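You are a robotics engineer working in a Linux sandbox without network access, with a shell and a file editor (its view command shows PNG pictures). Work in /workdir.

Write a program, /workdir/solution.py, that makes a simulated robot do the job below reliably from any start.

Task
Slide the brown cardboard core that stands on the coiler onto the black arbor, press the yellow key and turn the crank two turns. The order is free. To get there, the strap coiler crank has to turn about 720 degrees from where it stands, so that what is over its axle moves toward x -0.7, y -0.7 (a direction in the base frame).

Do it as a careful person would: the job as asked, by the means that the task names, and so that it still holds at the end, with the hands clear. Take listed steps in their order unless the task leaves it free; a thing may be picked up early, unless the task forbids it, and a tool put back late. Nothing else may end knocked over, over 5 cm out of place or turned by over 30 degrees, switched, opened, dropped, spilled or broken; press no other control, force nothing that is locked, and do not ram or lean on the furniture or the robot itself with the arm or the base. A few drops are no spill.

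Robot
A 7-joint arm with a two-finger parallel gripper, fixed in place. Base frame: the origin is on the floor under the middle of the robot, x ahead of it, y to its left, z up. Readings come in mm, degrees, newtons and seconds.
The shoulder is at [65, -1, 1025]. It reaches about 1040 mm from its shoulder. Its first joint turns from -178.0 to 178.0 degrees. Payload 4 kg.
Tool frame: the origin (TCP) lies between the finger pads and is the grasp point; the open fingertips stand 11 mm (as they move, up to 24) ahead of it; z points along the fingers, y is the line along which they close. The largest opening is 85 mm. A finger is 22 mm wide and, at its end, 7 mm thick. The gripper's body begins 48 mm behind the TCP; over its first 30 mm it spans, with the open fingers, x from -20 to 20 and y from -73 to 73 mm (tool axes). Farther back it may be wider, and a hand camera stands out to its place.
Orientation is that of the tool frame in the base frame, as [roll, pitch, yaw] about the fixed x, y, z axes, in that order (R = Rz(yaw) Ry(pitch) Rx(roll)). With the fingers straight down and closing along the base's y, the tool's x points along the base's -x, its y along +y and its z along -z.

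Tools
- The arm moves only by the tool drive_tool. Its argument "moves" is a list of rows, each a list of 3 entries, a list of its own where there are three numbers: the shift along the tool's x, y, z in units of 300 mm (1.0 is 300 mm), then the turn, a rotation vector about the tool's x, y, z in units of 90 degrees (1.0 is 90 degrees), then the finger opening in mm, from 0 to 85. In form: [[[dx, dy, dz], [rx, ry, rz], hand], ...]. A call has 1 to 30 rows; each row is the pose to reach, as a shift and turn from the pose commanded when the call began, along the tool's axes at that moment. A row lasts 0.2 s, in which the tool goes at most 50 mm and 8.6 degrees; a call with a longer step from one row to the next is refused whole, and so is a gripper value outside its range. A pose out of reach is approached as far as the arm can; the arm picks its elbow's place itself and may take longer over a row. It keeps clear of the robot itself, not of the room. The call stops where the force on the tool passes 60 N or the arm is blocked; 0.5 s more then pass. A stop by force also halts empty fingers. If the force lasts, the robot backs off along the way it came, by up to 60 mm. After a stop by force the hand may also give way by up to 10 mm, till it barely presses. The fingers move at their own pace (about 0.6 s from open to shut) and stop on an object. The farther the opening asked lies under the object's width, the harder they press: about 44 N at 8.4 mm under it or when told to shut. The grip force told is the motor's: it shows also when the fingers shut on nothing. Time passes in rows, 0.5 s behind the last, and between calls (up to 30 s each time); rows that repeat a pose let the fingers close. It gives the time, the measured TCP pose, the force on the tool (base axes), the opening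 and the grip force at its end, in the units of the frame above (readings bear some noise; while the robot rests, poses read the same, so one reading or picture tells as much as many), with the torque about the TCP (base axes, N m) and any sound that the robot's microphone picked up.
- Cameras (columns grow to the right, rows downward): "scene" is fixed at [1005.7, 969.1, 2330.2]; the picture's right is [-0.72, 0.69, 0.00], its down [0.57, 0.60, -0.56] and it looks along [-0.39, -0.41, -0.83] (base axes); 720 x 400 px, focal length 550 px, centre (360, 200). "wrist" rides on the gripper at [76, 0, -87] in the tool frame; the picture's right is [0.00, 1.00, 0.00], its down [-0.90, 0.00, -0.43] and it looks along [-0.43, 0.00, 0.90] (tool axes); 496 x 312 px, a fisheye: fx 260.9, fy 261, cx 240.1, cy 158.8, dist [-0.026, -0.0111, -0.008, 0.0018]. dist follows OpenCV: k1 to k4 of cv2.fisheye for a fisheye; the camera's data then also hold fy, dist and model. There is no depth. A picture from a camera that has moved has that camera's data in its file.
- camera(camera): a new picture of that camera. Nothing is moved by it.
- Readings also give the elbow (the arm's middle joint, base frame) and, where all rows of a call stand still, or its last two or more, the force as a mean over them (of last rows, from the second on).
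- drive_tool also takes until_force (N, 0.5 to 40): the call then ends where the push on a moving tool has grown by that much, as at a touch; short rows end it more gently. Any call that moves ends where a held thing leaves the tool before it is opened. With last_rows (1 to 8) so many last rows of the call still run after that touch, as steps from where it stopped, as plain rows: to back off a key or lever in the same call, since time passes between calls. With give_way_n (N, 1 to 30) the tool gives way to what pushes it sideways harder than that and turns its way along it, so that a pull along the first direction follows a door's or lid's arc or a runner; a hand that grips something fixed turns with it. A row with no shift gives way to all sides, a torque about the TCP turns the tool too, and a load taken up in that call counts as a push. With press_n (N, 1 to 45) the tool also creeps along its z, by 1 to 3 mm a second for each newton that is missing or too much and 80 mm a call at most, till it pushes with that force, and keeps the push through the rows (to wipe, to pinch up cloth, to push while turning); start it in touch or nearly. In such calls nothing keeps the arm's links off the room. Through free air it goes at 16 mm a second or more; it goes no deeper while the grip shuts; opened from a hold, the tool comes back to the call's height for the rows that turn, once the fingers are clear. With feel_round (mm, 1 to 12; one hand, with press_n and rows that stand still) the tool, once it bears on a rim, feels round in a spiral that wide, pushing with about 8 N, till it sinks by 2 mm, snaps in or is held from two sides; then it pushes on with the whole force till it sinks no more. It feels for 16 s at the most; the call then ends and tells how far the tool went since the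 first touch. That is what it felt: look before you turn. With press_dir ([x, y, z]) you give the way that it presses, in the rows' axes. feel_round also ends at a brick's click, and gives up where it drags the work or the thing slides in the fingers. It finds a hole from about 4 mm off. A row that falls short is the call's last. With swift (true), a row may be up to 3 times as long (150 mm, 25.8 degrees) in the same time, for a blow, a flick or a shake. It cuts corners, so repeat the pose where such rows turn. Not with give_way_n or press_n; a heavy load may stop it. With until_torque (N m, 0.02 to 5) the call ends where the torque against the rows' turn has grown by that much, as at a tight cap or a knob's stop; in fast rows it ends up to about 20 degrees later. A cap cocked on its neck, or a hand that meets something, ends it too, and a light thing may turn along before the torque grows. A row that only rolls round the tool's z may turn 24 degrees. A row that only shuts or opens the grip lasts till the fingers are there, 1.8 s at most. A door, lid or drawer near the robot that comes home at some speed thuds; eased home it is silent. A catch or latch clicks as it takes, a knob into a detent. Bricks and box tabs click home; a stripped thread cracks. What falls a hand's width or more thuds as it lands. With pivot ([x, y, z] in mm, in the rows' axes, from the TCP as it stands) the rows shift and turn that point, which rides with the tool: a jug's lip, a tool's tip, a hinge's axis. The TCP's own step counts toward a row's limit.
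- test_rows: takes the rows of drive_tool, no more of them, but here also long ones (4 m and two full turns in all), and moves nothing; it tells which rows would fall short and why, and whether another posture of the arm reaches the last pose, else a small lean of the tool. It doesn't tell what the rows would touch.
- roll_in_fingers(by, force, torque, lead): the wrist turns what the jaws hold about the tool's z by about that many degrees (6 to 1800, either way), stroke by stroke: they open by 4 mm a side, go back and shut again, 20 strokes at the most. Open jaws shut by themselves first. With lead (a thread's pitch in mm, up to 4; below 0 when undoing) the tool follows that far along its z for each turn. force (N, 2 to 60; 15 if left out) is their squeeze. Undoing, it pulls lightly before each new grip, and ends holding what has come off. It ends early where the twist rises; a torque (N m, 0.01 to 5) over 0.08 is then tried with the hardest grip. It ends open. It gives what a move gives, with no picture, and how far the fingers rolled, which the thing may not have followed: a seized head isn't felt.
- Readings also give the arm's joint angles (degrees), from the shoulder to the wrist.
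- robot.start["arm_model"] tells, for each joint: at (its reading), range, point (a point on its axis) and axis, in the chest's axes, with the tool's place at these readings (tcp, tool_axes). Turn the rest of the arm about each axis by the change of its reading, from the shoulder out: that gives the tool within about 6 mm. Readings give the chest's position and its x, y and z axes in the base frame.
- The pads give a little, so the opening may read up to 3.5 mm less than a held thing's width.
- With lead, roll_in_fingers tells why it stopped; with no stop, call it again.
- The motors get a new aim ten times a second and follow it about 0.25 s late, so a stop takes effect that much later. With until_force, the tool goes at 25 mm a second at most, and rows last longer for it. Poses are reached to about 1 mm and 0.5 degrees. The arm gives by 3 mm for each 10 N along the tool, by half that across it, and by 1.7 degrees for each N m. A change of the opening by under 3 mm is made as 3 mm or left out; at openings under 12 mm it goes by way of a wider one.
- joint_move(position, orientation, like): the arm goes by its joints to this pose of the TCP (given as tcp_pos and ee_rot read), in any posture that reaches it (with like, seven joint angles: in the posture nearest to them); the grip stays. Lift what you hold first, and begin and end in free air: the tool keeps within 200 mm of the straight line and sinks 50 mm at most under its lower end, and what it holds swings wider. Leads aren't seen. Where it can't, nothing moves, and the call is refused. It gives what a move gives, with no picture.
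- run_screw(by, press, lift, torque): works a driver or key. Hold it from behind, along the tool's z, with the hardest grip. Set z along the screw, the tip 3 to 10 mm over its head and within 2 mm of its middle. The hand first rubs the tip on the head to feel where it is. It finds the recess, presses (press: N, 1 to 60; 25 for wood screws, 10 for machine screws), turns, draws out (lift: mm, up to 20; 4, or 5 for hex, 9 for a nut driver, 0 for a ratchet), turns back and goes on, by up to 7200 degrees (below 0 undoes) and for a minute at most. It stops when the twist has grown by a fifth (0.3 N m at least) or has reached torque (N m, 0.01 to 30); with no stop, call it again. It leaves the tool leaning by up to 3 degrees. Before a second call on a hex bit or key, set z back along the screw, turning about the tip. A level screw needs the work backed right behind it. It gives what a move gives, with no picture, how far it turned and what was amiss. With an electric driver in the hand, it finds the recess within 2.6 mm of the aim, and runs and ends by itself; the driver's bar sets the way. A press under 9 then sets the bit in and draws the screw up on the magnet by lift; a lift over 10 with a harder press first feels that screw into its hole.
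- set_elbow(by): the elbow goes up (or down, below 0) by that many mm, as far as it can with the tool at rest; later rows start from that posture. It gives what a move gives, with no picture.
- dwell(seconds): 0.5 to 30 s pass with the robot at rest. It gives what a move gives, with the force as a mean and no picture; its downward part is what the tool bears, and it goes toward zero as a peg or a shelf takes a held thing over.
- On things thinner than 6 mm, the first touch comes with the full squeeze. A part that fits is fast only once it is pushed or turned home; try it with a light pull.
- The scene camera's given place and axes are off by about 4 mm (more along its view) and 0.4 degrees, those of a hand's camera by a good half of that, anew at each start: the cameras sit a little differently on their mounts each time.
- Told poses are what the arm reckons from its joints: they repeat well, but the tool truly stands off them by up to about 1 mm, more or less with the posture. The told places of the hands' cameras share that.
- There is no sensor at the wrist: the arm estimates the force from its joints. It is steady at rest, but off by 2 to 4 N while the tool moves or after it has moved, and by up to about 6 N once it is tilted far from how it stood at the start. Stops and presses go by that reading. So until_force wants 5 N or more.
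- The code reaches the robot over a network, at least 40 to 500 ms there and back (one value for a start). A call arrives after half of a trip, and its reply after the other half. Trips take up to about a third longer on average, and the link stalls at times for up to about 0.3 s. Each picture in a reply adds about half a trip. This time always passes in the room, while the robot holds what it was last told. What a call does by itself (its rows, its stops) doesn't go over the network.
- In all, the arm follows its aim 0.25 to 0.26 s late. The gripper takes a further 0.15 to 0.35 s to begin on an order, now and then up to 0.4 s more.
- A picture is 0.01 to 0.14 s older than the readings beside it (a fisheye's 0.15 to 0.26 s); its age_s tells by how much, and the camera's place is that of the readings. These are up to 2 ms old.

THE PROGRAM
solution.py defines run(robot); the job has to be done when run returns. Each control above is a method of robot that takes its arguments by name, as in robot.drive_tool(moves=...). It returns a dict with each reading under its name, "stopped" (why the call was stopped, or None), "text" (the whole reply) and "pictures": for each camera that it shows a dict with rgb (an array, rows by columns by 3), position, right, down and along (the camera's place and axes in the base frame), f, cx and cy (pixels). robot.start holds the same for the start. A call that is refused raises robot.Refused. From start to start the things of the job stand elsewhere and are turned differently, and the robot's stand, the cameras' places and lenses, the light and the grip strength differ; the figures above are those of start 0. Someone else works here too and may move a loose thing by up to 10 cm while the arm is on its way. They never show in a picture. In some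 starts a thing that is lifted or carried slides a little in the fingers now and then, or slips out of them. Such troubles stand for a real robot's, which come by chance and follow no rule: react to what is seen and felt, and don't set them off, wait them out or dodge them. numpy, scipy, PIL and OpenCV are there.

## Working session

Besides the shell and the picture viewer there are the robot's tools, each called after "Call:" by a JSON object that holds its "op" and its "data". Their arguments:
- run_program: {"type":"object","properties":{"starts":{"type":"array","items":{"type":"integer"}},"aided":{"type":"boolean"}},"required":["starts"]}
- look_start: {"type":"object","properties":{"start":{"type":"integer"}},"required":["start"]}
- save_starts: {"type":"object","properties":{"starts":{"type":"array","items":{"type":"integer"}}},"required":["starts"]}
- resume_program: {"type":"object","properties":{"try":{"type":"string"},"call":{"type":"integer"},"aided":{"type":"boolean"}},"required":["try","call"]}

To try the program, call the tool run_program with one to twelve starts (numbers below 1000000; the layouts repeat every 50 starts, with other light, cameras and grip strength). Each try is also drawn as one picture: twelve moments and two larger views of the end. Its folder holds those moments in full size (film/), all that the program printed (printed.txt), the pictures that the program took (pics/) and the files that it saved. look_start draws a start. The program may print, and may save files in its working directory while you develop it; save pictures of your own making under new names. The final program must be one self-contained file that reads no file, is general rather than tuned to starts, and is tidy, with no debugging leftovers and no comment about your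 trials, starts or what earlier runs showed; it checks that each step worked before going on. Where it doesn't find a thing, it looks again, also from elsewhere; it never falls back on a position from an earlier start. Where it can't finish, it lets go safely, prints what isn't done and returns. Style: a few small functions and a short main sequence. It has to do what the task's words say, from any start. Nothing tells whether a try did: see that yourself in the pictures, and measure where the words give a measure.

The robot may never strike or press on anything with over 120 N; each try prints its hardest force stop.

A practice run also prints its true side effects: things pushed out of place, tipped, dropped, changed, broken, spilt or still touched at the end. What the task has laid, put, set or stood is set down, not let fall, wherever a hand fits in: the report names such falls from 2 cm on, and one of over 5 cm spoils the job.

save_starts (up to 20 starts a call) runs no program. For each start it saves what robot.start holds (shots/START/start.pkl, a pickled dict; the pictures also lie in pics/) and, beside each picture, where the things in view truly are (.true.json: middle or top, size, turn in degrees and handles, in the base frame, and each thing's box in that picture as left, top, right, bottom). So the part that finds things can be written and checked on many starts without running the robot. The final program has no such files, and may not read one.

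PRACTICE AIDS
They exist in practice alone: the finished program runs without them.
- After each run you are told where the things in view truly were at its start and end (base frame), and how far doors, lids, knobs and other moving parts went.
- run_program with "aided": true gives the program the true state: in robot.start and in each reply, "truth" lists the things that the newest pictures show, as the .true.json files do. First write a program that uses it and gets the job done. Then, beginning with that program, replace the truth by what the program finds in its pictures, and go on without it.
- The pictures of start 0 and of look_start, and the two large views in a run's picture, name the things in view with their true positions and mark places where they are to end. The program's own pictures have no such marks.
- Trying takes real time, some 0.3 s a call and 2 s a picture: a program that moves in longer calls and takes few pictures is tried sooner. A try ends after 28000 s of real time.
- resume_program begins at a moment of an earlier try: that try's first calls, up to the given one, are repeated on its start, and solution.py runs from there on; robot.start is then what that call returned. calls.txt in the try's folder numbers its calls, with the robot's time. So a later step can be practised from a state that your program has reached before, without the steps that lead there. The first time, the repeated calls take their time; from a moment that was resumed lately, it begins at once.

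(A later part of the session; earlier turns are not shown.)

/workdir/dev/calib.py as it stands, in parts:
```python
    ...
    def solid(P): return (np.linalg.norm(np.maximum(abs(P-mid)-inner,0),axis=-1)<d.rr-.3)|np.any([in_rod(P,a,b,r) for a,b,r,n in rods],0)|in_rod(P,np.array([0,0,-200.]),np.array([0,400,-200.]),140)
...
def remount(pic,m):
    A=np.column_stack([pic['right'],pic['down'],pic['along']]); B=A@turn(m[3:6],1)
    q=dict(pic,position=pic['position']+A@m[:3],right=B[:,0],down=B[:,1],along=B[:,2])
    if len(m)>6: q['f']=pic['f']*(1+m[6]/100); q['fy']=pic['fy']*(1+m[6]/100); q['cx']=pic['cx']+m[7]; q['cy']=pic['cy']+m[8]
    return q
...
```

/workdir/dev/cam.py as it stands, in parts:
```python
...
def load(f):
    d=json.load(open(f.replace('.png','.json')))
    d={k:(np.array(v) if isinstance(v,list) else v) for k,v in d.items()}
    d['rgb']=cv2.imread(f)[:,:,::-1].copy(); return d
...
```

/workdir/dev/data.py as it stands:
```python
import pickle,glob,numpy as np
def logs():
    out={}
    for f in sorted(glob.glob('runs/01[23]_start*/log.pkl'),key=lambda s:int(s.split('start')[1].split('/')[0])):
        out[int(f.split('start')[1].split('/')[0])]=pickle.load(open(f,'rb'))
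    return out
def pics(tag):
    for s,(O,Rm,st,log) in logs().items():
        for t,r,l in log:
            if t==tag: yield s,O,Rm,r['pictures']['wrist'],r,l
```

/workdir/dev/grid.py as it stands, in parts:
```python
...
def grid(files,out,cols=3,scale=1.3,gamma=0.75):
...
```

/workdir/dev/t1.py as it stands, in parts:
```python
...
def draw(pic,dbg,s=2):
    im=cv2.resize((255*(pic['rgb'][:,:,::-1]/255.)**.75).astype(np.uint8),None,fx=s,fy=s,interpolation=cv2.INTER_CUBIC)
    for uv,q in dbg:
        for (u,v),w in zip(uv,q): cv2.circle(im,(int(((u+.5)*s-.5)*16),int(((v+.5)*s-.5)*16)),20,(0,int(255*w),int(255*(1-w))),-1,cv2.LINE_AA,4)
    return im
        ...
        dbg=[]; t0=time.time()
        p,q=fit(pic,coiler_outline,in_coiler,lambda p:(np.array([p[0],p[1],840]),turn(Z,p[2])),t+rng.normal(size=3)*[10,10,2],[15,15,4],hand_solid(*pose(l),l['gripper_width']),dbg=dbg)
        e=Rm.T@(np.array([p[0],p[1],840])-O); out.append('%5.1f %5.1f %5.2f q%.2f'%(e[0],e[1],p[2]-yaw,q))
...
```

View /workdir/pics/g.png

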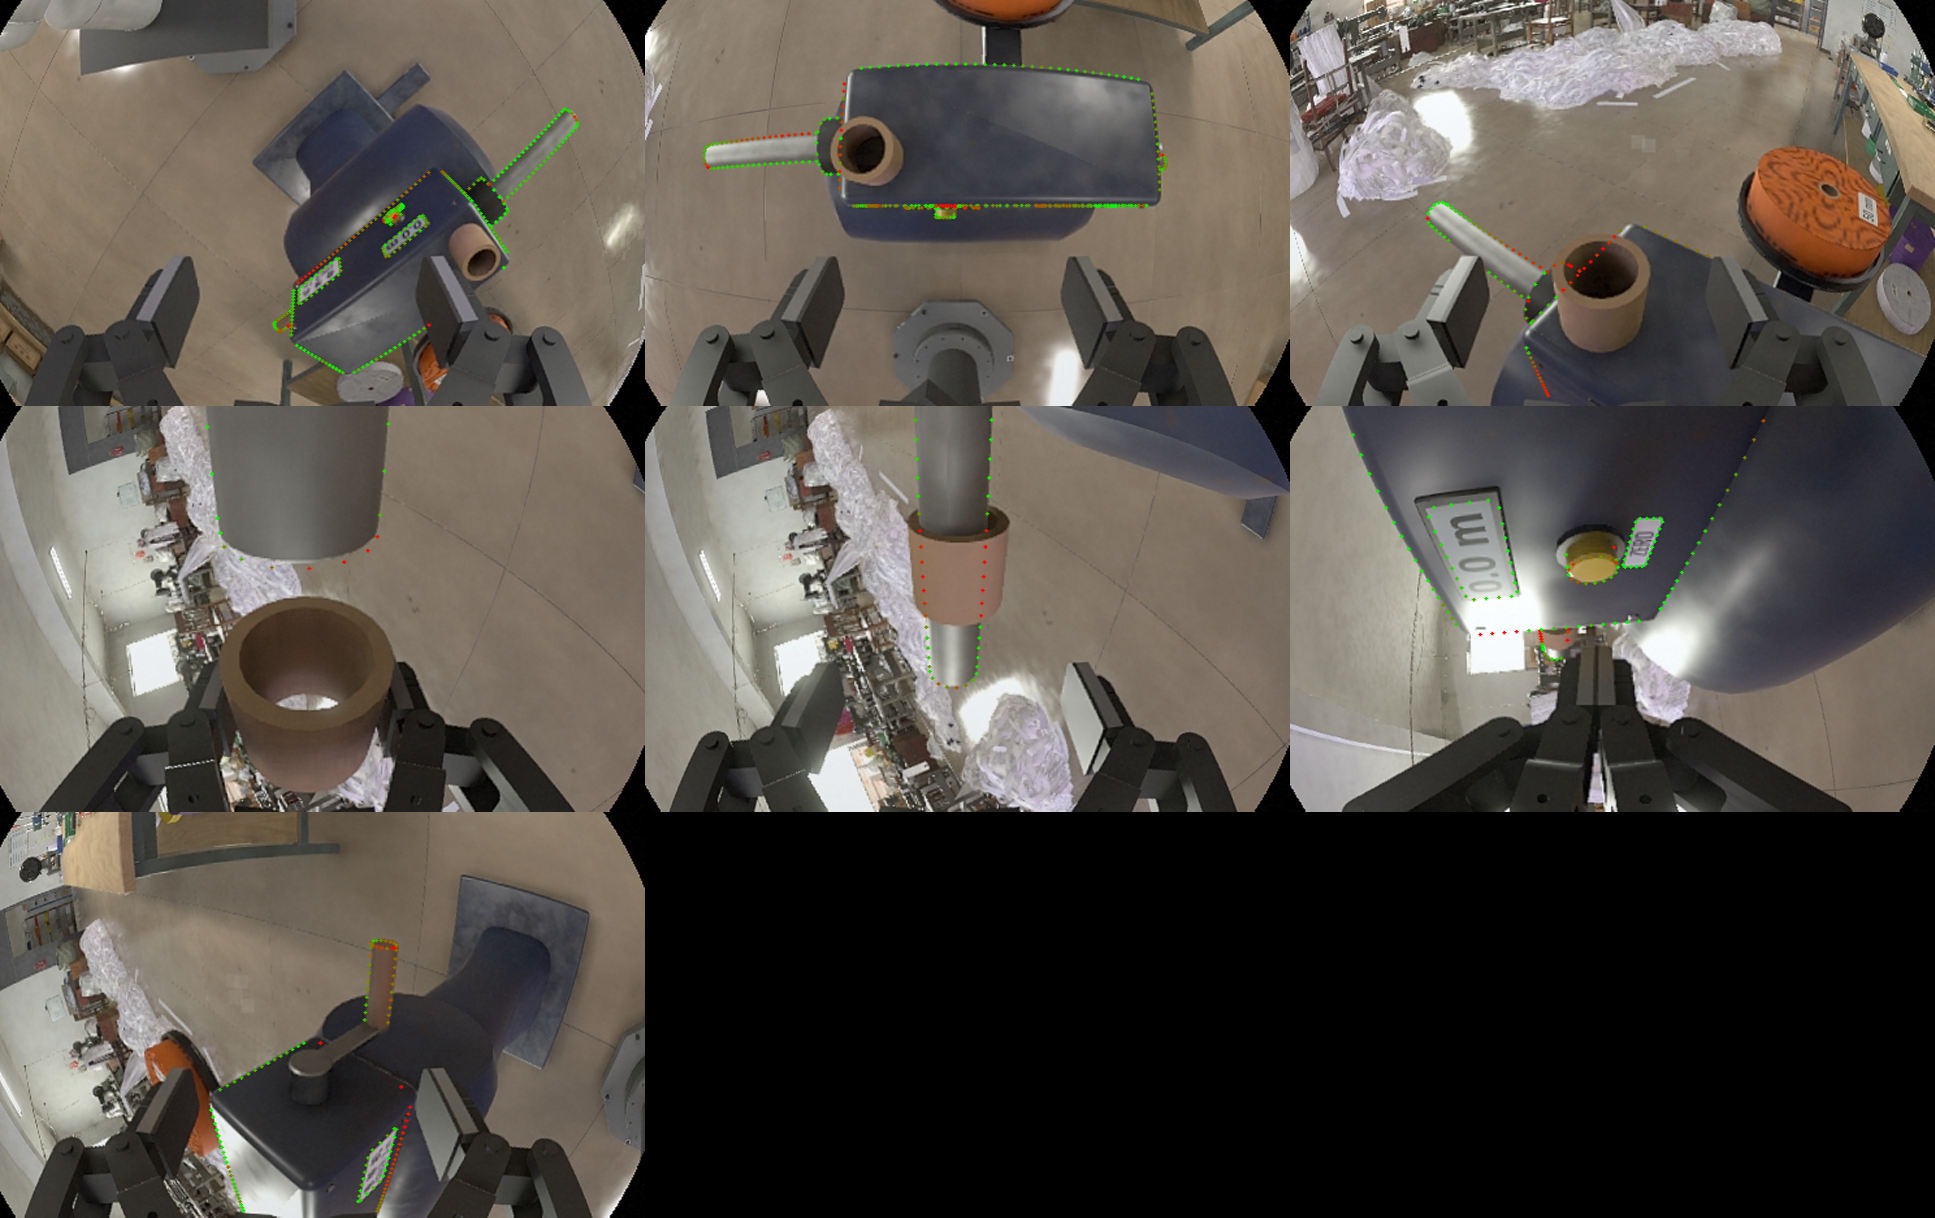

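```bash
cd /workdir; cat > dev/vis.py <<'E'
import cv2
import numpy as np
from scipy import ndimage
from scipy.spatial.transform import Rotation

X, Y, Z = np.eye(3)

# The coiler's own frame (mm): origin on the crank's axle at the head's end, x from the key's face
# to the back, y along the axle toward the arbor, z up.
AXLE_HEIGHT = 840
HEAD_MIDDLE, HEAD_HALF, HEAD_ROUND = 167 * Y, np.array([70, 165, 70]), 12
KEY, TAPE_ROLL = np.array([-83, 232, -15]), np.array([250, 162, 50])
LABELS = [(-70.5, 25.5, 118, -43.5, 0.5), (-72, 197.5, 268.5, 20, 47.5), (-70.5, 214, 250.5, -44.5, -32.5)]
COLLAR, ARBOR, KEY_CAP = (332 * Y, 371 * Y, 33), (371 * Y, 560 * Y, 17), (KEY + 13 * X, KEY, 10.5)
CORE_OUTER, CORE_INNER, CORE_HALF = 26, 20, 25
CRANK_RADIUS = 95


# ---------------------------------------------------------------- shapes

def unit(v):
    return v / np.linalg.norm(v, axis=-1, keepdims=True)


def turn(axis, degrees=1):
    return Rotation.from_rotvec(np.multiply(axis, degrees), degrees=True).as_matrix()


def frame(z, x):
    """Axes whose z is given and whose x lies as near to the given x as it can."""
    y = unit(np.cross(z, x))
    return np.column_stack([np.cross(y, unit(z)), y, unit(z)])


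def line(a, b, count=40):
    """Edges are arrays of (point, direction) pairs."""
    return np.stack([np.linspace(a, b, count + 2)[1:-1], np.tile(unit(b - a), (count, 1))], 1)


def rim(centre, axis, radius, count=60):
    u = unit(np.cross(axis, [0.3, 0.5, 0.8]))
    angles = np.linspace(0, 2 * np.pi, count, endpoint=False)[:, None]
    out = np.cos(angles) * u + np.sin(angles) * np.cross(axis, u)
    return np.stack([centre + radius * out, np.cross(axis, out)], 1)


def flanks(a, b, radius, eye, count=40):
    """The two straight edges that a cylinder from a to b shows to the eye."""
    axis = unit(b - a)
    sight = eye - a - np.dot(eye - a, axis) * axis
    near = min(radius / np.linalg.norm(sight), 1)
    side = np.sqrt(1 - near ** 2) * np.cross(axis, unit(sight))
    shifts = radius * (near * unit(sight) + [side, -side])
    return np.concatenate([line(a + shift, b + shift, count) for shift in shifts])


def rod_edges(a, b, radius, eye, count=40):
    return np.concatenate([flanks(a, b, radius, eye, count), rim(b, unit(b - a), radius)])


def in_rod(points, a, b, outer, inner=-1):
    along = (points - (a + b) / 2) @ unit(b - a)
    radial = np.linalg.norm(np.cross(points - a, unit(b - a)), axis=-1)
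    return (abs(along) < np.linalg.norm(b - a) / 2 - 0.1) & (radial < outer - 0.1) & (radial > inner + 0.1)


def in_coiler(points):
    beyond = np.maximum(abs(points - HEAD_MIDDLE) - HEAD_HALF + HEAD_ROUND, 0)
    in_head = np.linalg.norm(beyond, axis=-1) < HEAD_ROUND - 0.1
    return in_head | np.any([in_rod(points, *rod) for rod in (COLLAR, ARBOR, KEY_CAP)], 0)


def in_sight(points, eye, solid):
    steps = np.linspace(0, 1, 60)[:, None] ** 2
    return ~solid(points[:, None] + steps * (eye - points)[:, None]).any(1)


def coiler_edges(eye):
    edges = [rod_edges(*rod, eye) for rod in (COLLAR, ARBOR, KEY_CAP)]
    corners = HEAD_MIDDLE + (HEAD_HALF - HEAD_ROUND) * [[1, 1, 1], [1, -1, 1], [-1, -1, 1], [-1, 1, 1]]
    for a, b in zip(corners, np.roll(corners, 1, 0)):
        edges += [flanks(a, b, HEAD_ROUND, eye, 60), flanks(a, a * [1, 1, -1], HEAD_ROUND, eye, 20)]
    for x, y0, y1, z0, z1 in LABELS if eye[0] < -110 else []:
        corners = np.array([[x, y0, z0], [x, y1, z0], [x, y1, z1], [x, y0, z1]])
        edges += [line(a, b, 12) for a, b in zip(corners, np.roll(corners, 1, 0))]
    edges = np.concatenate(edges)
    return edges[in_sight(edges[:, 0], eye, in_coiler)]


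def arbor_edges(eye):
    edges = rod_edges(*ARBOR, eye, 120)
    return edges[in_sight(edges[:, 0], eye, in_coiler)]


def core_edges(eye):
    """The core's own frame has its origin in the middle and z along the bore."""
    ends = CORE_HALF * Z, -CORE_HALF * Z
    rims = [rim(end, Z, radius) for end in ends for radius in (CORE_OUTER, CORE_INNER)]
    edges = np.concatenate(rims + [flanks(*ends, CORE_OUTER, eye, 12)])
    return edges[in_sight(edges[:, 0], eye, lambda points: in_rod(points, *ends, CORE_OUTER, CORE_INNER))]


def handle_edges(eye):
    return rod_edges(-32 * Y - CRANK_RADIUS * Z, -118 * Y - CRANK_RADIUS * Z, 12, eye)


# ---------------------------------------------------------------- pictures

class View:
    """A picture, with the hand as it stood when the picture was taken."""

    def __init__(self, picture, reading, mount=np.zeros(6)):
        self.picture, self.mount = picture, mount
        self.tcp, self.tool = measured_pose(reading)
        self.opening = reading['gripper_width']
        self.rgb = picture['rgb'].astype(np.float32)
        self.lab = cv2.cvtColor(self.rgb / 255, cv2.COLOR_RGB2Lab) * np.float32([1, 1.5, 1.5])

    def camera(self):
        """The camera's place and axes, corrected for how it sits on its mount."""
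        axes = np.column_stack([self.picture[k] for k in ('right', 'down', 'along')])
        return self.picture['position'] + axes @ self.mount[:3], axes @ turn(self.mount[3:])

    def project(self, points):
        lens, (eye, axes) = self.picture, self.camera()
        q = (points - eye) @ axes
        if 'dist' in lens:
            r = np.hypot(q[..., :1], q[..., 1:2]) + 1e-9
            angle = np.minimum(np.arctan2(r, q[..., 2:]), 1.4)
            scale = angle * np.polyval([*lens['dist'][::-1], 1], angle ** 2) / r
        else:
            scale = 1 / np.maximum(q[..., 2:], 1)
        return q[..., :2] * scale * [lens['f'], lens.get('fy', lens['f'])] + [lens['cx'], lens['cy']]

    def in_fingers(self, points):
        x, y, z = np.moveaxis((points - self.tcp) @ self.tool, -1, 0)
        beside = abs(y) - self.opening / 2
        return (abs(x) < 14) & (beside > 1) & (beside < np.clip(15 - z, 12, 70)) & (z < 26 - self.opening / 7)

    def shows(self, points):
        uv = self.project(points)
        inside = ((uv > 4) & (uv < np.subtract(self.rgb.shape[1::-1], 5))).all(1)
        return inside & in_sight(points, self.camera()[0], self.in_fingers)

    def tones(self):
        """Log red, green and blue against the picture's usual colour, which takes out light and cast."""
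        tones = np.log(cv2.GaussianBlur(self.rgb, (0, 0), 1) + 10)
        return np.moveaxis(tones - np.median(tones, (0, 1)), -1, 0)


def measured_pose(reading):
    return np.array(reading['tcp_pos']), Rotation.from_euler('xyz', reading['ee_rot'], degrees=True).as_matrix()


def sample(image, uv, mode='constant'):
    return ndimage.map_coordinates(image, [uv[..., 1], uv[..., 0]], order=1, mode=mode)


def ramp(value, low, high):
    return np.clip((value - low) / (high - low), 0, 1)


def edge_evidence(lab, uv, normal, reach, blur):
    """For each point, from 0 to 1: is there an edge at each quarter pixel along its normal?"""
    across = np.arange(-4 * reach, 4 * reach + 1)[:, None, None] / 4 * normal[:, None, None]
    along = np.arange(-2, 3)[:, None] * (normal[:, ::-1] * [1, -1])[:, None, None]
    colour = np.array([sample(lab[..., c], uv[:, None, None] + across + along, 'nearest').mean(2) for c in range(3)])
    slope = 4 * np.linalg.norm(ndimage.gaussian_filter1d(colour, 4, order=1, mode='nearest'), axis=0)
    peaks = (slope >= ndimage.maximum_filter1d(slope, 7)) * slope ** 2 / (slope ** 2 + 2)
    lag = np.arange(-int(12 * blur), int(12 * blur) + 1)[None] / 4
    return np.exp(ndimage.grey_dilation(np.log(peaks + 1e-3), structure=-0.5 * (lag / blur) ** 2))


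def maximise(score, spread, rounds=16, count=800):
    """Cross-entropy search round zero; score takes many tries at once."""
    rng = np.random.default_rng(0)
    mean, cov = np.zeros(len(spread)), np.diag(np.square(spread))
    for _ in range(rounds):
        tries = rng.multivariate_normal(mean, cov, count)
        best = tries[np.argsort(-score(tries))[:count // 16]]
        mean, cov = best.mean(0), (best - mean).T @ (best - mean) / len(best)
    return mean

DBG=[]
def edge_motion(view, shape, place, params):
    """The shape's edge points in the picture, their normals, and how each parameter moves them."""
    def pixels(p, step=0):
        origin, axes = place(p)
        return view.project(origin + (edges[:, 0] + step * edges[:, 1]) @ axes.T)

    origin, axes = place(params)
    edges = shape((view.camera()[0] - origin) @ axes)
    edges = edges[view.shows(origin + edges[:, 0] @ axes.T)]
    edges = edges[np.unique(pixels(params) // 5, axis=0, return_index=True)[1]]
    uv = pixels(params)
    normal = unit(pixels(params, 0.1) - uv)[:, ::-1] * [1, -1]
    return uv, normal, np.array([100 * ((pixels(params + 0.01 * e) - uv) * normal).sum(1) for e in np.eye(len(params))])


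def fit(views, shape, place, guess, spread, blurs=(4, 2, 1)):
    """Fits a shape, put at place(params), to the pictures' edges. Gives params and the last view's match."""
    params, spread = np.array(guess, float), np.array(spread, float)
    for k, blur in enumerate(blurs):
        motions = [edge_motion(view, shape, place, params) for view in views]
        if len(motions[-1][0]) < 12:
            return params, 0
        gain = np.hstack([motion[2] for motion in motions])
        reach = int(np.clip(2.5 * np.linalg.norm(gain.T * spread, axis=1).max() / 2 ** k, 8, 60))
        evidence = np.vstack([edge_evidence(v.lab, *m[:2], reach, blur) for v, m in zip(views, motions)])

        def support(steps):
            at = np.clip(np.rint(4 * (steps @ gain + reach)).astype(int), 0, 8 * reach)
            return evidence[np.arange(len(evidence)), at]

        step = maximise(lambda s: support(s).sum(1) - 0.5 * (((params + s - guess) / spread) ** 2).sum(1), spread / 2 ** k)
        params += step
    uv,nr,g=motions[-1]; DBG.append((uv+nr*(step@g)[:,None],support(step)[-len(uv):]))
    return params, support(step)[-len(motions[-1][0]):].mean()


def rough_pose(views):
    """The coiler's x, y and yaw from colours alone: navy body, orange tape roll and yellow key."""
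    body = np.mgrid[-60:61:120, 15:320:76, -50:61:110].reshape(3, -1).T
    drum = np.concatenate([rim(np.array([0, y, -190]), Y, 100, 6)[:, 0] for y in (30, 200, 370)])
    clues = []
    for view in views:
        r, g, b = view.tones()
        yellow = ndimage.maximum_filter(ramp(g - b, 0.35, 0.6) * ramp(r - g, 0.3, 0.2), 9)
        clues += [(view, ramp(b - r, 0.1, 0.35), np.vstack([body, drum]), 1),
                  (view, ramp(r - g, 0.3, 0.5), rim(TAPE_ROLL, Z, 70, 8)[:, 0], 0.4),
                  (view, cv2.GaussianBlur(yellow, (0, 0), 5), KEY[None], 0.3)]

    def score(poses):
        origins, axes = np.insert(poses[:, :2], 2, AXLE_HEIGHT, 1), turn(Z, poses[:, 2:])
        return sum(weight * sample(image, view.project(origins[:, None] + points @ axes.mT)).mean(1)
                   for view, image, points, weight in clues)

    poses = np.mgrid[-200:1100:50, -1000:1000:50, 0:360:15].reshape(3, -1).T.astype(float)
    best = poses[np.argmax(score(poses))]
    best = best + maximise(lambda steps: score(best + steps), [40, 40, 12], 8, 400)
    return best, score(best[None])[0]
E
cat > dev/t2.py <<'E'
import sys; sys.path.insert(0,'dev')
from t1 import *
for s,O,Rm in pickle.load(open('dev/poses.pkl','rb')):
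    st=pickle.load(open(f'shots/{s}/start.pkl','rb')); t0=time.time()
    V=[View(st['pictures'][c],st) for c in ('scene','wrist')]
    p,q=rough_pose(V); yaw=np.degrees(np.arctan2(Rm[1,0],Rm[0,0]))
    def err(p): return np.round(np.r_[(Rm.T@(np.array([p[0],p[1],840])+turn(Z,p[2])@HEAD_MIDDLE-O)-HEAD_MIDDLE)[:2],(p[2]-yaw+180)%360-180],1)
    t1=time.time()-t0
    R=turn(Z,p[2]); c=np.r_[p[:2],840]+R@HEAD_MIDDLE
    def place(x): A=turn(Z,x[2]); return np.array([x[0],x[1],840])-A@HEAD_MIDDLE,A
    p2,q2=fit(V[1:],coiler_edges,place,[c[0],c[1],p[2]],[20,20,6],(6,3,2,1))
    o=place(p2)[0]
    print(s,err(p),round(q,2),round(t1,1),err([o[0],o[1],p2[2]]),round(q2,2),round(time.time()-t0,1))
E
python3 dev/t2.py
```

```text
0 [-1.9 13.9  3.2] 2.6 0.5 [-0.6 -1.  -0.1] 0.73 0.7
1 [-1.3 -0.5 -2.5] 2.77 0.3 [ 0.7 -0.5 -0.4] 0.83 0.6
2 [3.6 2.2 1.8] 3.02 0.3 [0.  2.6 0.1] 0.88 0.4
3 [1.1 3.1 3.5] 2.85 0.3 [-4.4 -2.3  0.4] 0.56 0.5
4 [-0.6 -0.2  3.4] 2.9 0.4 [-3.6 -2.8  0.4] 0.65 0.6
5 [6.2 0.1 2.7] 3.05 0.3 [-1.5  0.9 -0. ] 0.81 0.4
6 [4.6 7.2 2.7] 3.01 0.3 [0.8 2.8 0. ] 0.81 0.4
7 [ 2.9 13.5  3.4] 2.71 0.3 [-7.2  4.5  0. ] 0.8 0.4
8 [-7.8  0.6 -4.2] 2.19 0.2 [-4.4 -2.2  0.4] 0.83 0.4
9 [-0.1 -1.4 -0.5] 2.47 0.3 [1.2 0.3 0. ] 0.78 0.5
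10 [ 1.5 -1.3  0.5] 2.95 0.3 [-0.8 -0.9 -0.1] 0.76 0.5
11 [-2.6 -8.6 -5.7] 2.47 0.3 [-4.2  1.2 -0.1] 0.83 0.5
12 [-5.2 -3.8 -3.9] 2.56 0.3 [-4.6 -4.6  0.1] 0.84 0.5
13 [2.8 0.6 0. ] 2.85 0.3 [-1.9  0.7  0.1] 0.82 0.5
14 [0.7 8.7 2.4] 2.37 0.3 [-2.7  2.   0.6] 0.83 0.4
15 [-5.2  2.9 -1.8] 2.56 0.3 [-4.7  3.5 -0.2] 0.84 0.5
16 [ 4.4 -6.2 -3.7] 2.5 0.3 [-1.1 -1.4  0.4] 0.84 0.4
17 [-6.7 16.6  2.1] 2.6 0.3 [-2.8 -0.9 -0.2] 0.83 0.4
18 [5.5 5.8 2.9] 3.08 0.4 [-3.6  0.7  0.1] 0.85 0.5
19 [-6.2  4.9 -1. ] 2.79 0.3 [-1.9 -1.1  0. ] 0.82 0.5
20 [0.5 4.7 3.3] 2.63 0.3 [-6.7  1.4  0.6] 0.74 0.4
21 [2.4 5.3 3.5] 2.94 0.3 [-8.2 -0.9 -0.1] 0.78 0.4
22 [ 3.   4.4 -1.9] 2.54 0.3 [ 0.1  0.5 -0.1] 0.8 0.5
23 [-0.   2.8  2. ] 3.01 0.3 [ 1.1 -1.6 -0.4] 0.88 0.5
24 [2.3 6.6 0.1] 2.81 0.3 [-3.8  0.1  0.3] 0.84 0.5
25 [12.2 -2.8  4.9] 2.36 0.2 [-0.3 -2.5  0.2] 0.71 0.4
26 [-0.7 10.   0.1] 2.72 0.3 [-0.2  1.1 -0.1] 0.79 0.5
27 [3.5 2.6 3.1] 3.05 0.3 [-1.9 -0.5  0. ] 0.81 0.4
28 [ 0.1 -2.2  2.4] 2.52 0.3 [-1.1 -3.9  0.6] 0.78 0.5
29 [4.5 5.2 3.5] 2.94 0.3 [-0.4 -0.7  0.3] 0.8 0.5
30 [ 4.6 -4.2 -4.4] 2.62 0.3 [-1.5  2.3  0.1] 0.79 0.5
31 [-15.7   8.1   2.1] 2.09 0.3 [-10.   -2.3   0.4] 0.68 0.4
32 [-2.6  8.6  2. ] 3.01 0.3 [-4.6 -4.   0.1] 0.76 0.5
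33 [ 3.4  5.7 -0.2] 2.55 0.3 [-1.3 -2.1  0.1] 0.71 0.5
34 [2.9 1.3 1.6] 2.75 0.3 [-2.1  2.7  0.2] 0.72 0.5
35 [0.1 5.9 3.3] 3.06 0.3 [ 0.5 -1.   0.1] 0.88 0.5
36 [ 1.2 -0.6 -3.9] 2.71 0.3 [-3.2  4.1  0. ] 0.73 0.4
37 [ 7.1 -4.  -2.2] 2.69 0.3 [ 0.2  2.2 -0.3] 0.71 0.5
38 [ 8.9 -2.8 -4.4] 2.65 0.3 [-0.8  0.7  0. ] 0.74 0.5
39 [1.9 1.3 4.1] 2.88 0.3 [-5.   0.9  0.4] 0.72 0.5
40 [12.7 12.3  0.4] 2.95 0.3 [ 0.4  0.8 -0.2] 0.86 0.4
41 [7.4 4.3 2.5] 2.37 0.3 [-0.2  2.1  0.1] 0.86 0.4
42 [2.  3.9 0.1] 2.82 0.3 [-3.  -1.4 -0. ] 0.79 0.5
43 [0.4 3.7 2. ] 2.64 0.3 [1.1 0.4 0.2] 0.78 0.5
44 [2.6 6.2 3.8] 2.98 0.3 [2.3 2.8 0.1] 0.92 0.5
45 [-4.3 -3.1 -0.9] 2.52 0.3 [ 0.8 -0.1 -0.2] 0.83 0.5
46 [-9.9 11.5  1.9] 2.59 0.3 [-8.5  6.7  0.4] 0.78 0.4
47 [-0.8 -2.4  2.9] 2.77 0.3 [ 1.4 -2.2  0.4] 0.77 0.4
48 [ 4.6 10.5 -3.1] 2.33 0.3 [-3.3  2.8  0.6] 0.81 0.4
49 [4.3 2.  2. ] 3.08 0.3 [-0.   3.4 -0.2] 0.86 0.4
```

```bash
cd /workdir; python3 - <<'E'
s=open('dev/vis.py').read()
s=s.replace('''    def camera(self):
        """The camera's place and axes, corrected for how it sits on its mount."""
        axes = np.column_stack([self.picture[k] for k in ('right', 'down', 'along')])
        return self.picture['position'] + axes @ self.mount[:3], axes @ turn(self.mount[3:])

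    def project(self, points):
        lens, (eye, axes) = self.picture, self.camera()
''','''    def camera(self, mount=None):
        """The camera's place and axes, corrected for how it sits on its mount."""
        shift, tilt = np.split(self.mount if mount is None else mount, 2)
        axes = np.column_stack([self.picture[k] for k in ('right', 'down', 'along')])
        return self.picture['position'] + axes @ shift, axes @ turn(tilt)

    def project(self, points, mount=None):
        lens, (eye, axes) = self.picture, self.camera(mount)
''')
s=s.replace('''        origin, axes = place(p)
        return view.project(origin + (edges[:, 0] + step * edges[:, 1]) @ axes.T)

    origin, axes = place(params)
    edges = shape((view.camera()[0] - origin) @ axes)
''','''        origin, axes, *mount = place(p)
        return view.project(origin + (edges[:, 0] + step * edges[:, 1]) @ axes.T, *mount)

    origin, axes, *mount = place(params)
    edges = shape((view.camera(*mount)[0] - origin) @ axes)
''')
s=s.replace("points @ axes.mT","points @ axes.transpose(0, 2, 1)")
s+='''

def coiler_place(params):
    """params: x and y of the head's middle, yaw, and the six errors of the hand camera's mount."""
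    axes = turn(Z, params[2])
    return np.array([*params[:2], AXLE_HEIGHT]) - axes @ HEAD_MIDDLE, axes, params[3:]
MOUNT_SPREAD=[2,2,4,.2,.2,.2]
'''
open('dev/vis.py','w').write(s)
E
cat > dev/t3.py <<'E'
import sys; sys.path.insert(0,'dev')
from t1 import *
d,M=pickle.load(open('dev/calib.pkl','rb')); out={}
for s,(O,Rm,st,log) in logs().items():
    yaw=np.degrees(np.arctan2(Rm[1,0],Rm[0,0])); c=O+Rm@HEAD_MIDDLE
    V={t:View(r['pictures']['wrist'],l) for t,r,l in log}; V['start']=View(st['pictures']['wrist'],st)
    line_=''
    p=np.r_[c[0]+4,c[1]-3,yaw+.5,np.zeros(6)]
    for tags in (['start','over'],['start','over','prekey'],['start','over','prekey','crank']):
        if tags[-1] not in V: continue
        t0=time.time()
        p,q=fit([V[t] for t in tags],coiler_edges,coiler_place,np.r_[p[:3],np.zeros(6)],[6,6,1]+MOUNT_SPREAD)
        o,A,m=coiler_place(p); out.setdefault(s,[]).append(p)
        line_+=' | %5.1f %5.1f %5.2f q%.2f '%(*(Rm.T@(o-O))[:2],p[2]-yaw,q)+'%4.1f %4.1f %4.1f'%tuple((m-M[s][:6])[:3] if s in M else m[:3])
    print('%2d'%s,line_,round(time.time()-t0,1))
pickle.dump(out,open('dev/fits.pkl','wb'))
E
python3 dev/t3.py
```

```text
 0  |   0.7  -0.0  0.12 q0.72  2.4  0.7 -2.8 |  -0.7   0.5 -0.00 q0.69  0.5  1.4 -1.2 |  -0.2   0.3  0.02 q0.89  0.4  0.7 -1.4 0.7
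 4  |  -0.1  -0.4 -0.03 q0.67  1.9 -0.7 -2.8 |   0.0  -0.1  0.18 q0.74  1.0  0.4 -2.2 |  -0.8  -0.1 -0.04 q0.84  0.7  0.9 -1.5 0.8
 9  |  -0.6  -1.1  0.14 q0.67  2.2  0.4 -4.1 |  -1.5  -1.3 -0.05 q0.74  1.2  1.3 -4.0 |  -1.4  -1.0 -0.03 q0.82  1.1  1.3 -3.5 0.7
11  |   1.0   0.4  0.10 q0.71  0.8 -0.7 -2.8 |   0.2  -0.2  0.02 q0.73  0.6  0.2 -1.7 |  -0.0   0.1 -0.04 q0.87  0.3  0.5 -1.1 0.9
12  |  -0.2  -0.8  0.22 q0.76  1.8  0.1 -3.5 |  -1.1  -1.2  0.04 q0.77  1.0  0.8 -2.8 |  -1.3  -1.2 -0.01 q0.89  0.8  1.1 -2.9 0.6
14  |   1.9   1.8  0.38 q0.72  0.6  1.7 -1.9 |   0.6   1.0  0.16 q0.77  0.2  0.8 -0.6 |  -0.1   1.2  0.04 q0.90  0.3  1.3 -0.2 0.7
18  |  -0.1   1.3  0.11 q0.77 -0.3  1.0 -2.8 |  -0.8  -0.1 -0.15 q0.71  0.2  0.5 -1.4 |  -0.5   0.2  0.01 q0.90  0.5  0.7 -1.7 0.9
21  |   0.7   0.2 -0.27 q0.74 -0.1 -0.9 -4.1 |   0.0  -0.9 -0.08 q0.77  0.2 -0.5 -2.1 |   0.1  -0.9 -0.13 q0.93 -0.0 -0.7 -1.9 1.1
25  |   0.6   0.7  0.16 q0.70  1.3  2.0 -2.3 |   0.5   0.5  0.14 q0.71  0.5  0.5 -0.9 |   0.3   0.5  0.10 q0.86  0.4  0.7 -0.8 0.6
36  |   0.5  -0.2  0.01 q0.68  1.2 -0.2 -2.0 |   0.2   0.1  0.08 q0.72  0.1  1.0 -1.4 |   0.0   0.4  0.05 q0.86  0.1  1.2 -1.1 0.5
47  |   1.0  -1.0  0.35 q0.70  0.4 -0.8 -1.0 0.2
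55  |   0.1  -0.1  0.21 q0.71  0.8  1.6 -1.5 |  -0.1  -0.4 -0.05 q0.76  0.1  0.3 -1.6 |  -0.0  -0.1  0.01 q0.90  0.1  0.6 -1.2 0.6
```

```bash
cd /workdir; cat >> dev/vis.py <<'E'


def card_colour(view):
    """From 0 to 1: how much each pixel looks like brown card rather than coiler, floor or tape."""
    r, g, b = view.tones()
    return ramp(r - b, 0.05, 0.25) * ramp(r - g, 0.45, 0.3)


def find_standing(view, origin, axes):
    spots = np.mgrid[-66:67:3, 4:331:3, 95:96].reshape(3, -1).T
    wall = np.concatenate([rim(h * Z, Z, 23, 12)[:, 0] for h in (-22, 0, 25)])
    uv = view.project(origin + (spots[:, None] + wall) @ axes.T)
    bore = view.project(origin + (spots[:, None] + rim(25 * Z, Z, 12, 8)[:, 0]) @ axes.T)
    light = view.tones()[0]
    score = sample(card_colour(view), uv).mean(1) + 0.5*ramp(sample(light, uv[:, -12:]) - sample(light, bore).mean(1)[:, None], 0, 0.8).mean(1)
    spot = origin + axes @ spots[np.argmax(score)]
    centre, match = fit([view], core_edges, lambda p: (p, np.eye(3)), spot, [4, 4, 2], (3, 1.5, 1))
    return centre, match, score.max(), spot


def held_core(view, guess):
    def place(p):
        return view.tcp + view.tool @ p[:3], view.tool @ turn(Z, p[4]) @ turn(Y, 105 + p[3])
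    p, match = fit([view], core_edges, place, guess, [7, 2, 7, 5, 1], (5, 3, 1.5, 1))
    return p, *place(p), match


def arbor_fit(view, origin, axes):
    def place(p):
        A = axes @ turn([p[3], 0, p[4]])
        return origin + axes @ (p[:3] + ARBOR[1]) - A @ ARBOR[1], A
    p, match = fit([view], arbor_edges, place, np.zeros(5), [3, 3, 3, .4, .4], (5, 3, 1.5, 1))
    return p, *place(p), match
E
cat > dev/t4.py <<'E'
import sys; sys.path.insert(0,'dev')
from t1 import *
F=pickle.load(open('dev/fits.pkl','rb')); ims=[]
for s,(O,Rm,st,log) in logs().items():
    o,A,m=coiler_place(F[s][0]); t_='%2d'%s
    for t,r,l in log:
        T={x['name']:x for x in r['truth']}; v=View(r['pictures']['wrist'],l,m)
        if t in('over','pre'):
            c,q,sc,spot=find_standing(v,o,A); t_+=' | %s %4.1f %4.1f %4.1f q%.2f s%.2f d%.0f'%(t,*(c-T['card core']['centre']),q,sc,np.linalg.norm(spot-c))
    print(t_)
for s,(O,Rm,st,log) in logs().items():
    o,A,m=coiler_place(F[s][0]); t_='%2d'%s
    for t,r,l in log:
        T={x['name']:x for x in r['truth']}; v=View(r['pictures']['wrist'],l,m)
        if t in('lift','ins0'):
            DBG.clear(); p,c,Rc,q=held_core(v,np.zeros(5)); tc=T['card core']
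            t_+=' | %s p %s err %s q%.2f'%(t,np.round(p,1),np.round(v.tool.T@(c-tc['centre']),1),q)
            if t=='ins0':
                pa,oa,Aa,qa=arbor_fit(v,o,A); rel=Aa.T@(c-oa); tr=Rm.T@(tc['centre']-O); ax=Aa.T@Rc[:,2]
                t_+=' qa%.2f REL %s ax %.1f %.1f true tilt %s yaw %.0f'%(qa,np.round(rel-tr,1),np.degrees(ax[0]),np.degrees(ax[2]),tc['tilt'],(tc['yaw']-np.degrees(np.arctan2(Rm[1,0],Rm[0,0])))%180-90); ims.append(draw(r['pictures']['wrist'],DBG,2)[150:,250:750])
    print(t_)
grid(ims,'pics/g.png',4,1,1)
E
python3 dev/t4.py
```

```text
 0 | over  0.1 -0.5 -0.3 q0.80 s1.43 d1 | pre -0.3 -2.2  0.2 q0.83 s1.41 d2
 4 | over  0.5 -1.1  0.8 q0.70 s1.40 d3 | pre -1.2 -2.5  1.7 q0.77 s1.37 d2
 9 | over -0.6 -0.8  0.2 q0.75 s1.45 d1 | pre  0.1 -2.3 -1.5 q0.78 s1.33 d2
11 | over  1.3  0.4 -0.3 q0.83 s1.39 d3 | pre  1.4 -1.9  1.6 q0.86 s1.32 d2
12 | over -0.3 -1.1 -0.6 q0.84 s1.43 d1 | pre -0.2 -2.7  0.2 q0.88 s1.36 d2
14 | over  0.3  2.2 -0.1 q0.84 s1.32 d2 | pre -2.2  0.3 -0.3 q0.86 s1.34 d2
18 | over -1.7  0.7 -0.0 q0.83 s1.41 d0 | pre -1.0 -1.7 -1.1 q0.83 s1.32 d2
21 | over  1.2 -0.6  0.4 q0.86 s1.43 d3 | pre -0.4 -2.2  1.3 q0.89 s1.38 d1
25 | over  1.0  0.0  0.5 q0.68 s1.38 d3 | pre  0.3 -1.6 -1.5 q0.77 s1.38 d3
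36 | over  0.7 -0.5  0.4 q0.79 s1.37 d3 | pre -0.8 -0.7  0.7 q0.83 s1.30 d2
47 | over  0.0  0.3 -0.9 q0.80 s1.35 d1
55 | over -1.3  0.8 -0.7 q0.85 s1.43 d2 | pre -1.3 -0.6 -1.0 q0.87 s1.35 d1
 0 | lift p [-1.2  0.9  0.4 -0.3  0.2] err [-0.6  0.4 -1.9] q0.83 | ins0 p [-0.3  2.4  0.7 -0.   0.1] err [-0.6  2.2 -1.6] q0.78 qa0.90 REL [ 0.5  0.5 -0.4] ax -0.0 -0.1 true tilt 90 yaw 89
 4 | lift p [-2.9 -0.2 -0.  -0.5  0. ] err [ 0.3 -0.2 -2. ] q0.82 | ins0 p [-2.1  1.8  0.2 -0.5 -0. ] err [ 1.2  2.  -1.8] q0.69 qa0.85 REL [ 0.   0.1 -0.4] ax 0.7 -0.5 true tilt 90 yaw -90
 9 | lift p [-1.8 -0.7  0.2 -0.2 -0. ] err [-1.3 -0.  -2.6] q0.82 | ins0 p [-0.6  1.2  0.6  0.1  0.1] err [ 0.4  1.1 -1.7] q0.79 qa0.89 REL [ 1.  -0.3  0.7] ax -0.2 -0.1 true tilt 90 yaw -90
11 | lift p [-2.3  0.   3.6  1.7  0.6] err [-0.1  1.3 -1.7] q0.87 | ins0 p [-1.1  2.2  3.6  1.5  0.4] err [ 0.7  0.7 -0.6] q0.84 qa0.91 REL [1.1 0.3 0. ] ax -1.8 0.5 true tilt 89 yaw 88
12 | lift p [-0.8 -0.2  0.6  0.9  0.1] err [-0.9  0.3 -2.3] q0.87 | ins0 p [0.4 1.3 0.8 0.8 0.3] err [ 1.3  0.6 -1.5] q0.83 qa0.95 REL [1.1 0.6 0.3] ax -0.7 0.3 true tilt 90 yaw -90
14 | lift p [-4.8 -1.   1.4  0.8 -0. ] err [-1.2 -1.3 -1.9] q0.88 | ins0 p [-15.6   0.2   5.4   4.2   0.2] err [-0.9  0.2 -1.5] q0.76 qa0.91 REL [ 1.5  0.3 -0.7] ax -4.1 2.2 true tilt 88 yaw 86
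18 | lift p [-2.4 -1.9  1.1  0.1 -0.3] err [-1.4 -1.1 -2.4] q0.84 | ins0 p [-1.6 -0.5  1.4  0.1 -0. ] err [-0.5 -0.4 -1.7] q0.78 qa0.88 REL [ 0.8  0.7 -0.5] ax 0.0 -0.1 true tilt 90 yaw -89
21 | lift p [-1.4 -0.5  0.1 -0.2  0.3] err [-0.1  0.  -2.3] q0.86 | ins0 p [ 0.6 -0.1  0.4 -0.2  0.5] err [ 2.1 -0.4 -2.6] q0.78 qa0.90 REL [-0.  -0.3  0.3] ax 0.1 -0.5 true tilt 90 yaw -90
25 | lift p [-4.9  0.7  2.1  0.7  0.1] err [-2.4  0.1 -2. ] q0.84 | ins0 p [-13.4   1.6  12.2   0.9   0.5] err [-1.9  1.5 -2.1] q0.77 qa0.92 REL [0.9 0.6 0.1] ax -1.1 -0.2 true tilt 90 yaw 89
36 | lift p [-3.   0.4  3.1  0.5  0.2] err [-0.7  0.1 -0.3] q0.84 | ins0 p [-2.3  1.1  2.9  0.8  0.3] err [ 0.2  0.3 -1. ] q0.77 qa0.86 REL [1.  0.  0.2] ax -0.8 0.2 true tilt 90 yaw 85
47
55 | lift p [-3.9 -1.1  2.2  0.  -0.1] err [-2.6 -0.7 -0.2] q0.87 | ins0 p [-2.2  0.7  1.9  0.1 -0.1] err [-1.8  1.3 -1. ] q0.84 qa0.92 REL [ 0.7  0.7 -1. ] ax -0.2 0.4 true tilt 90 yaw -88
```

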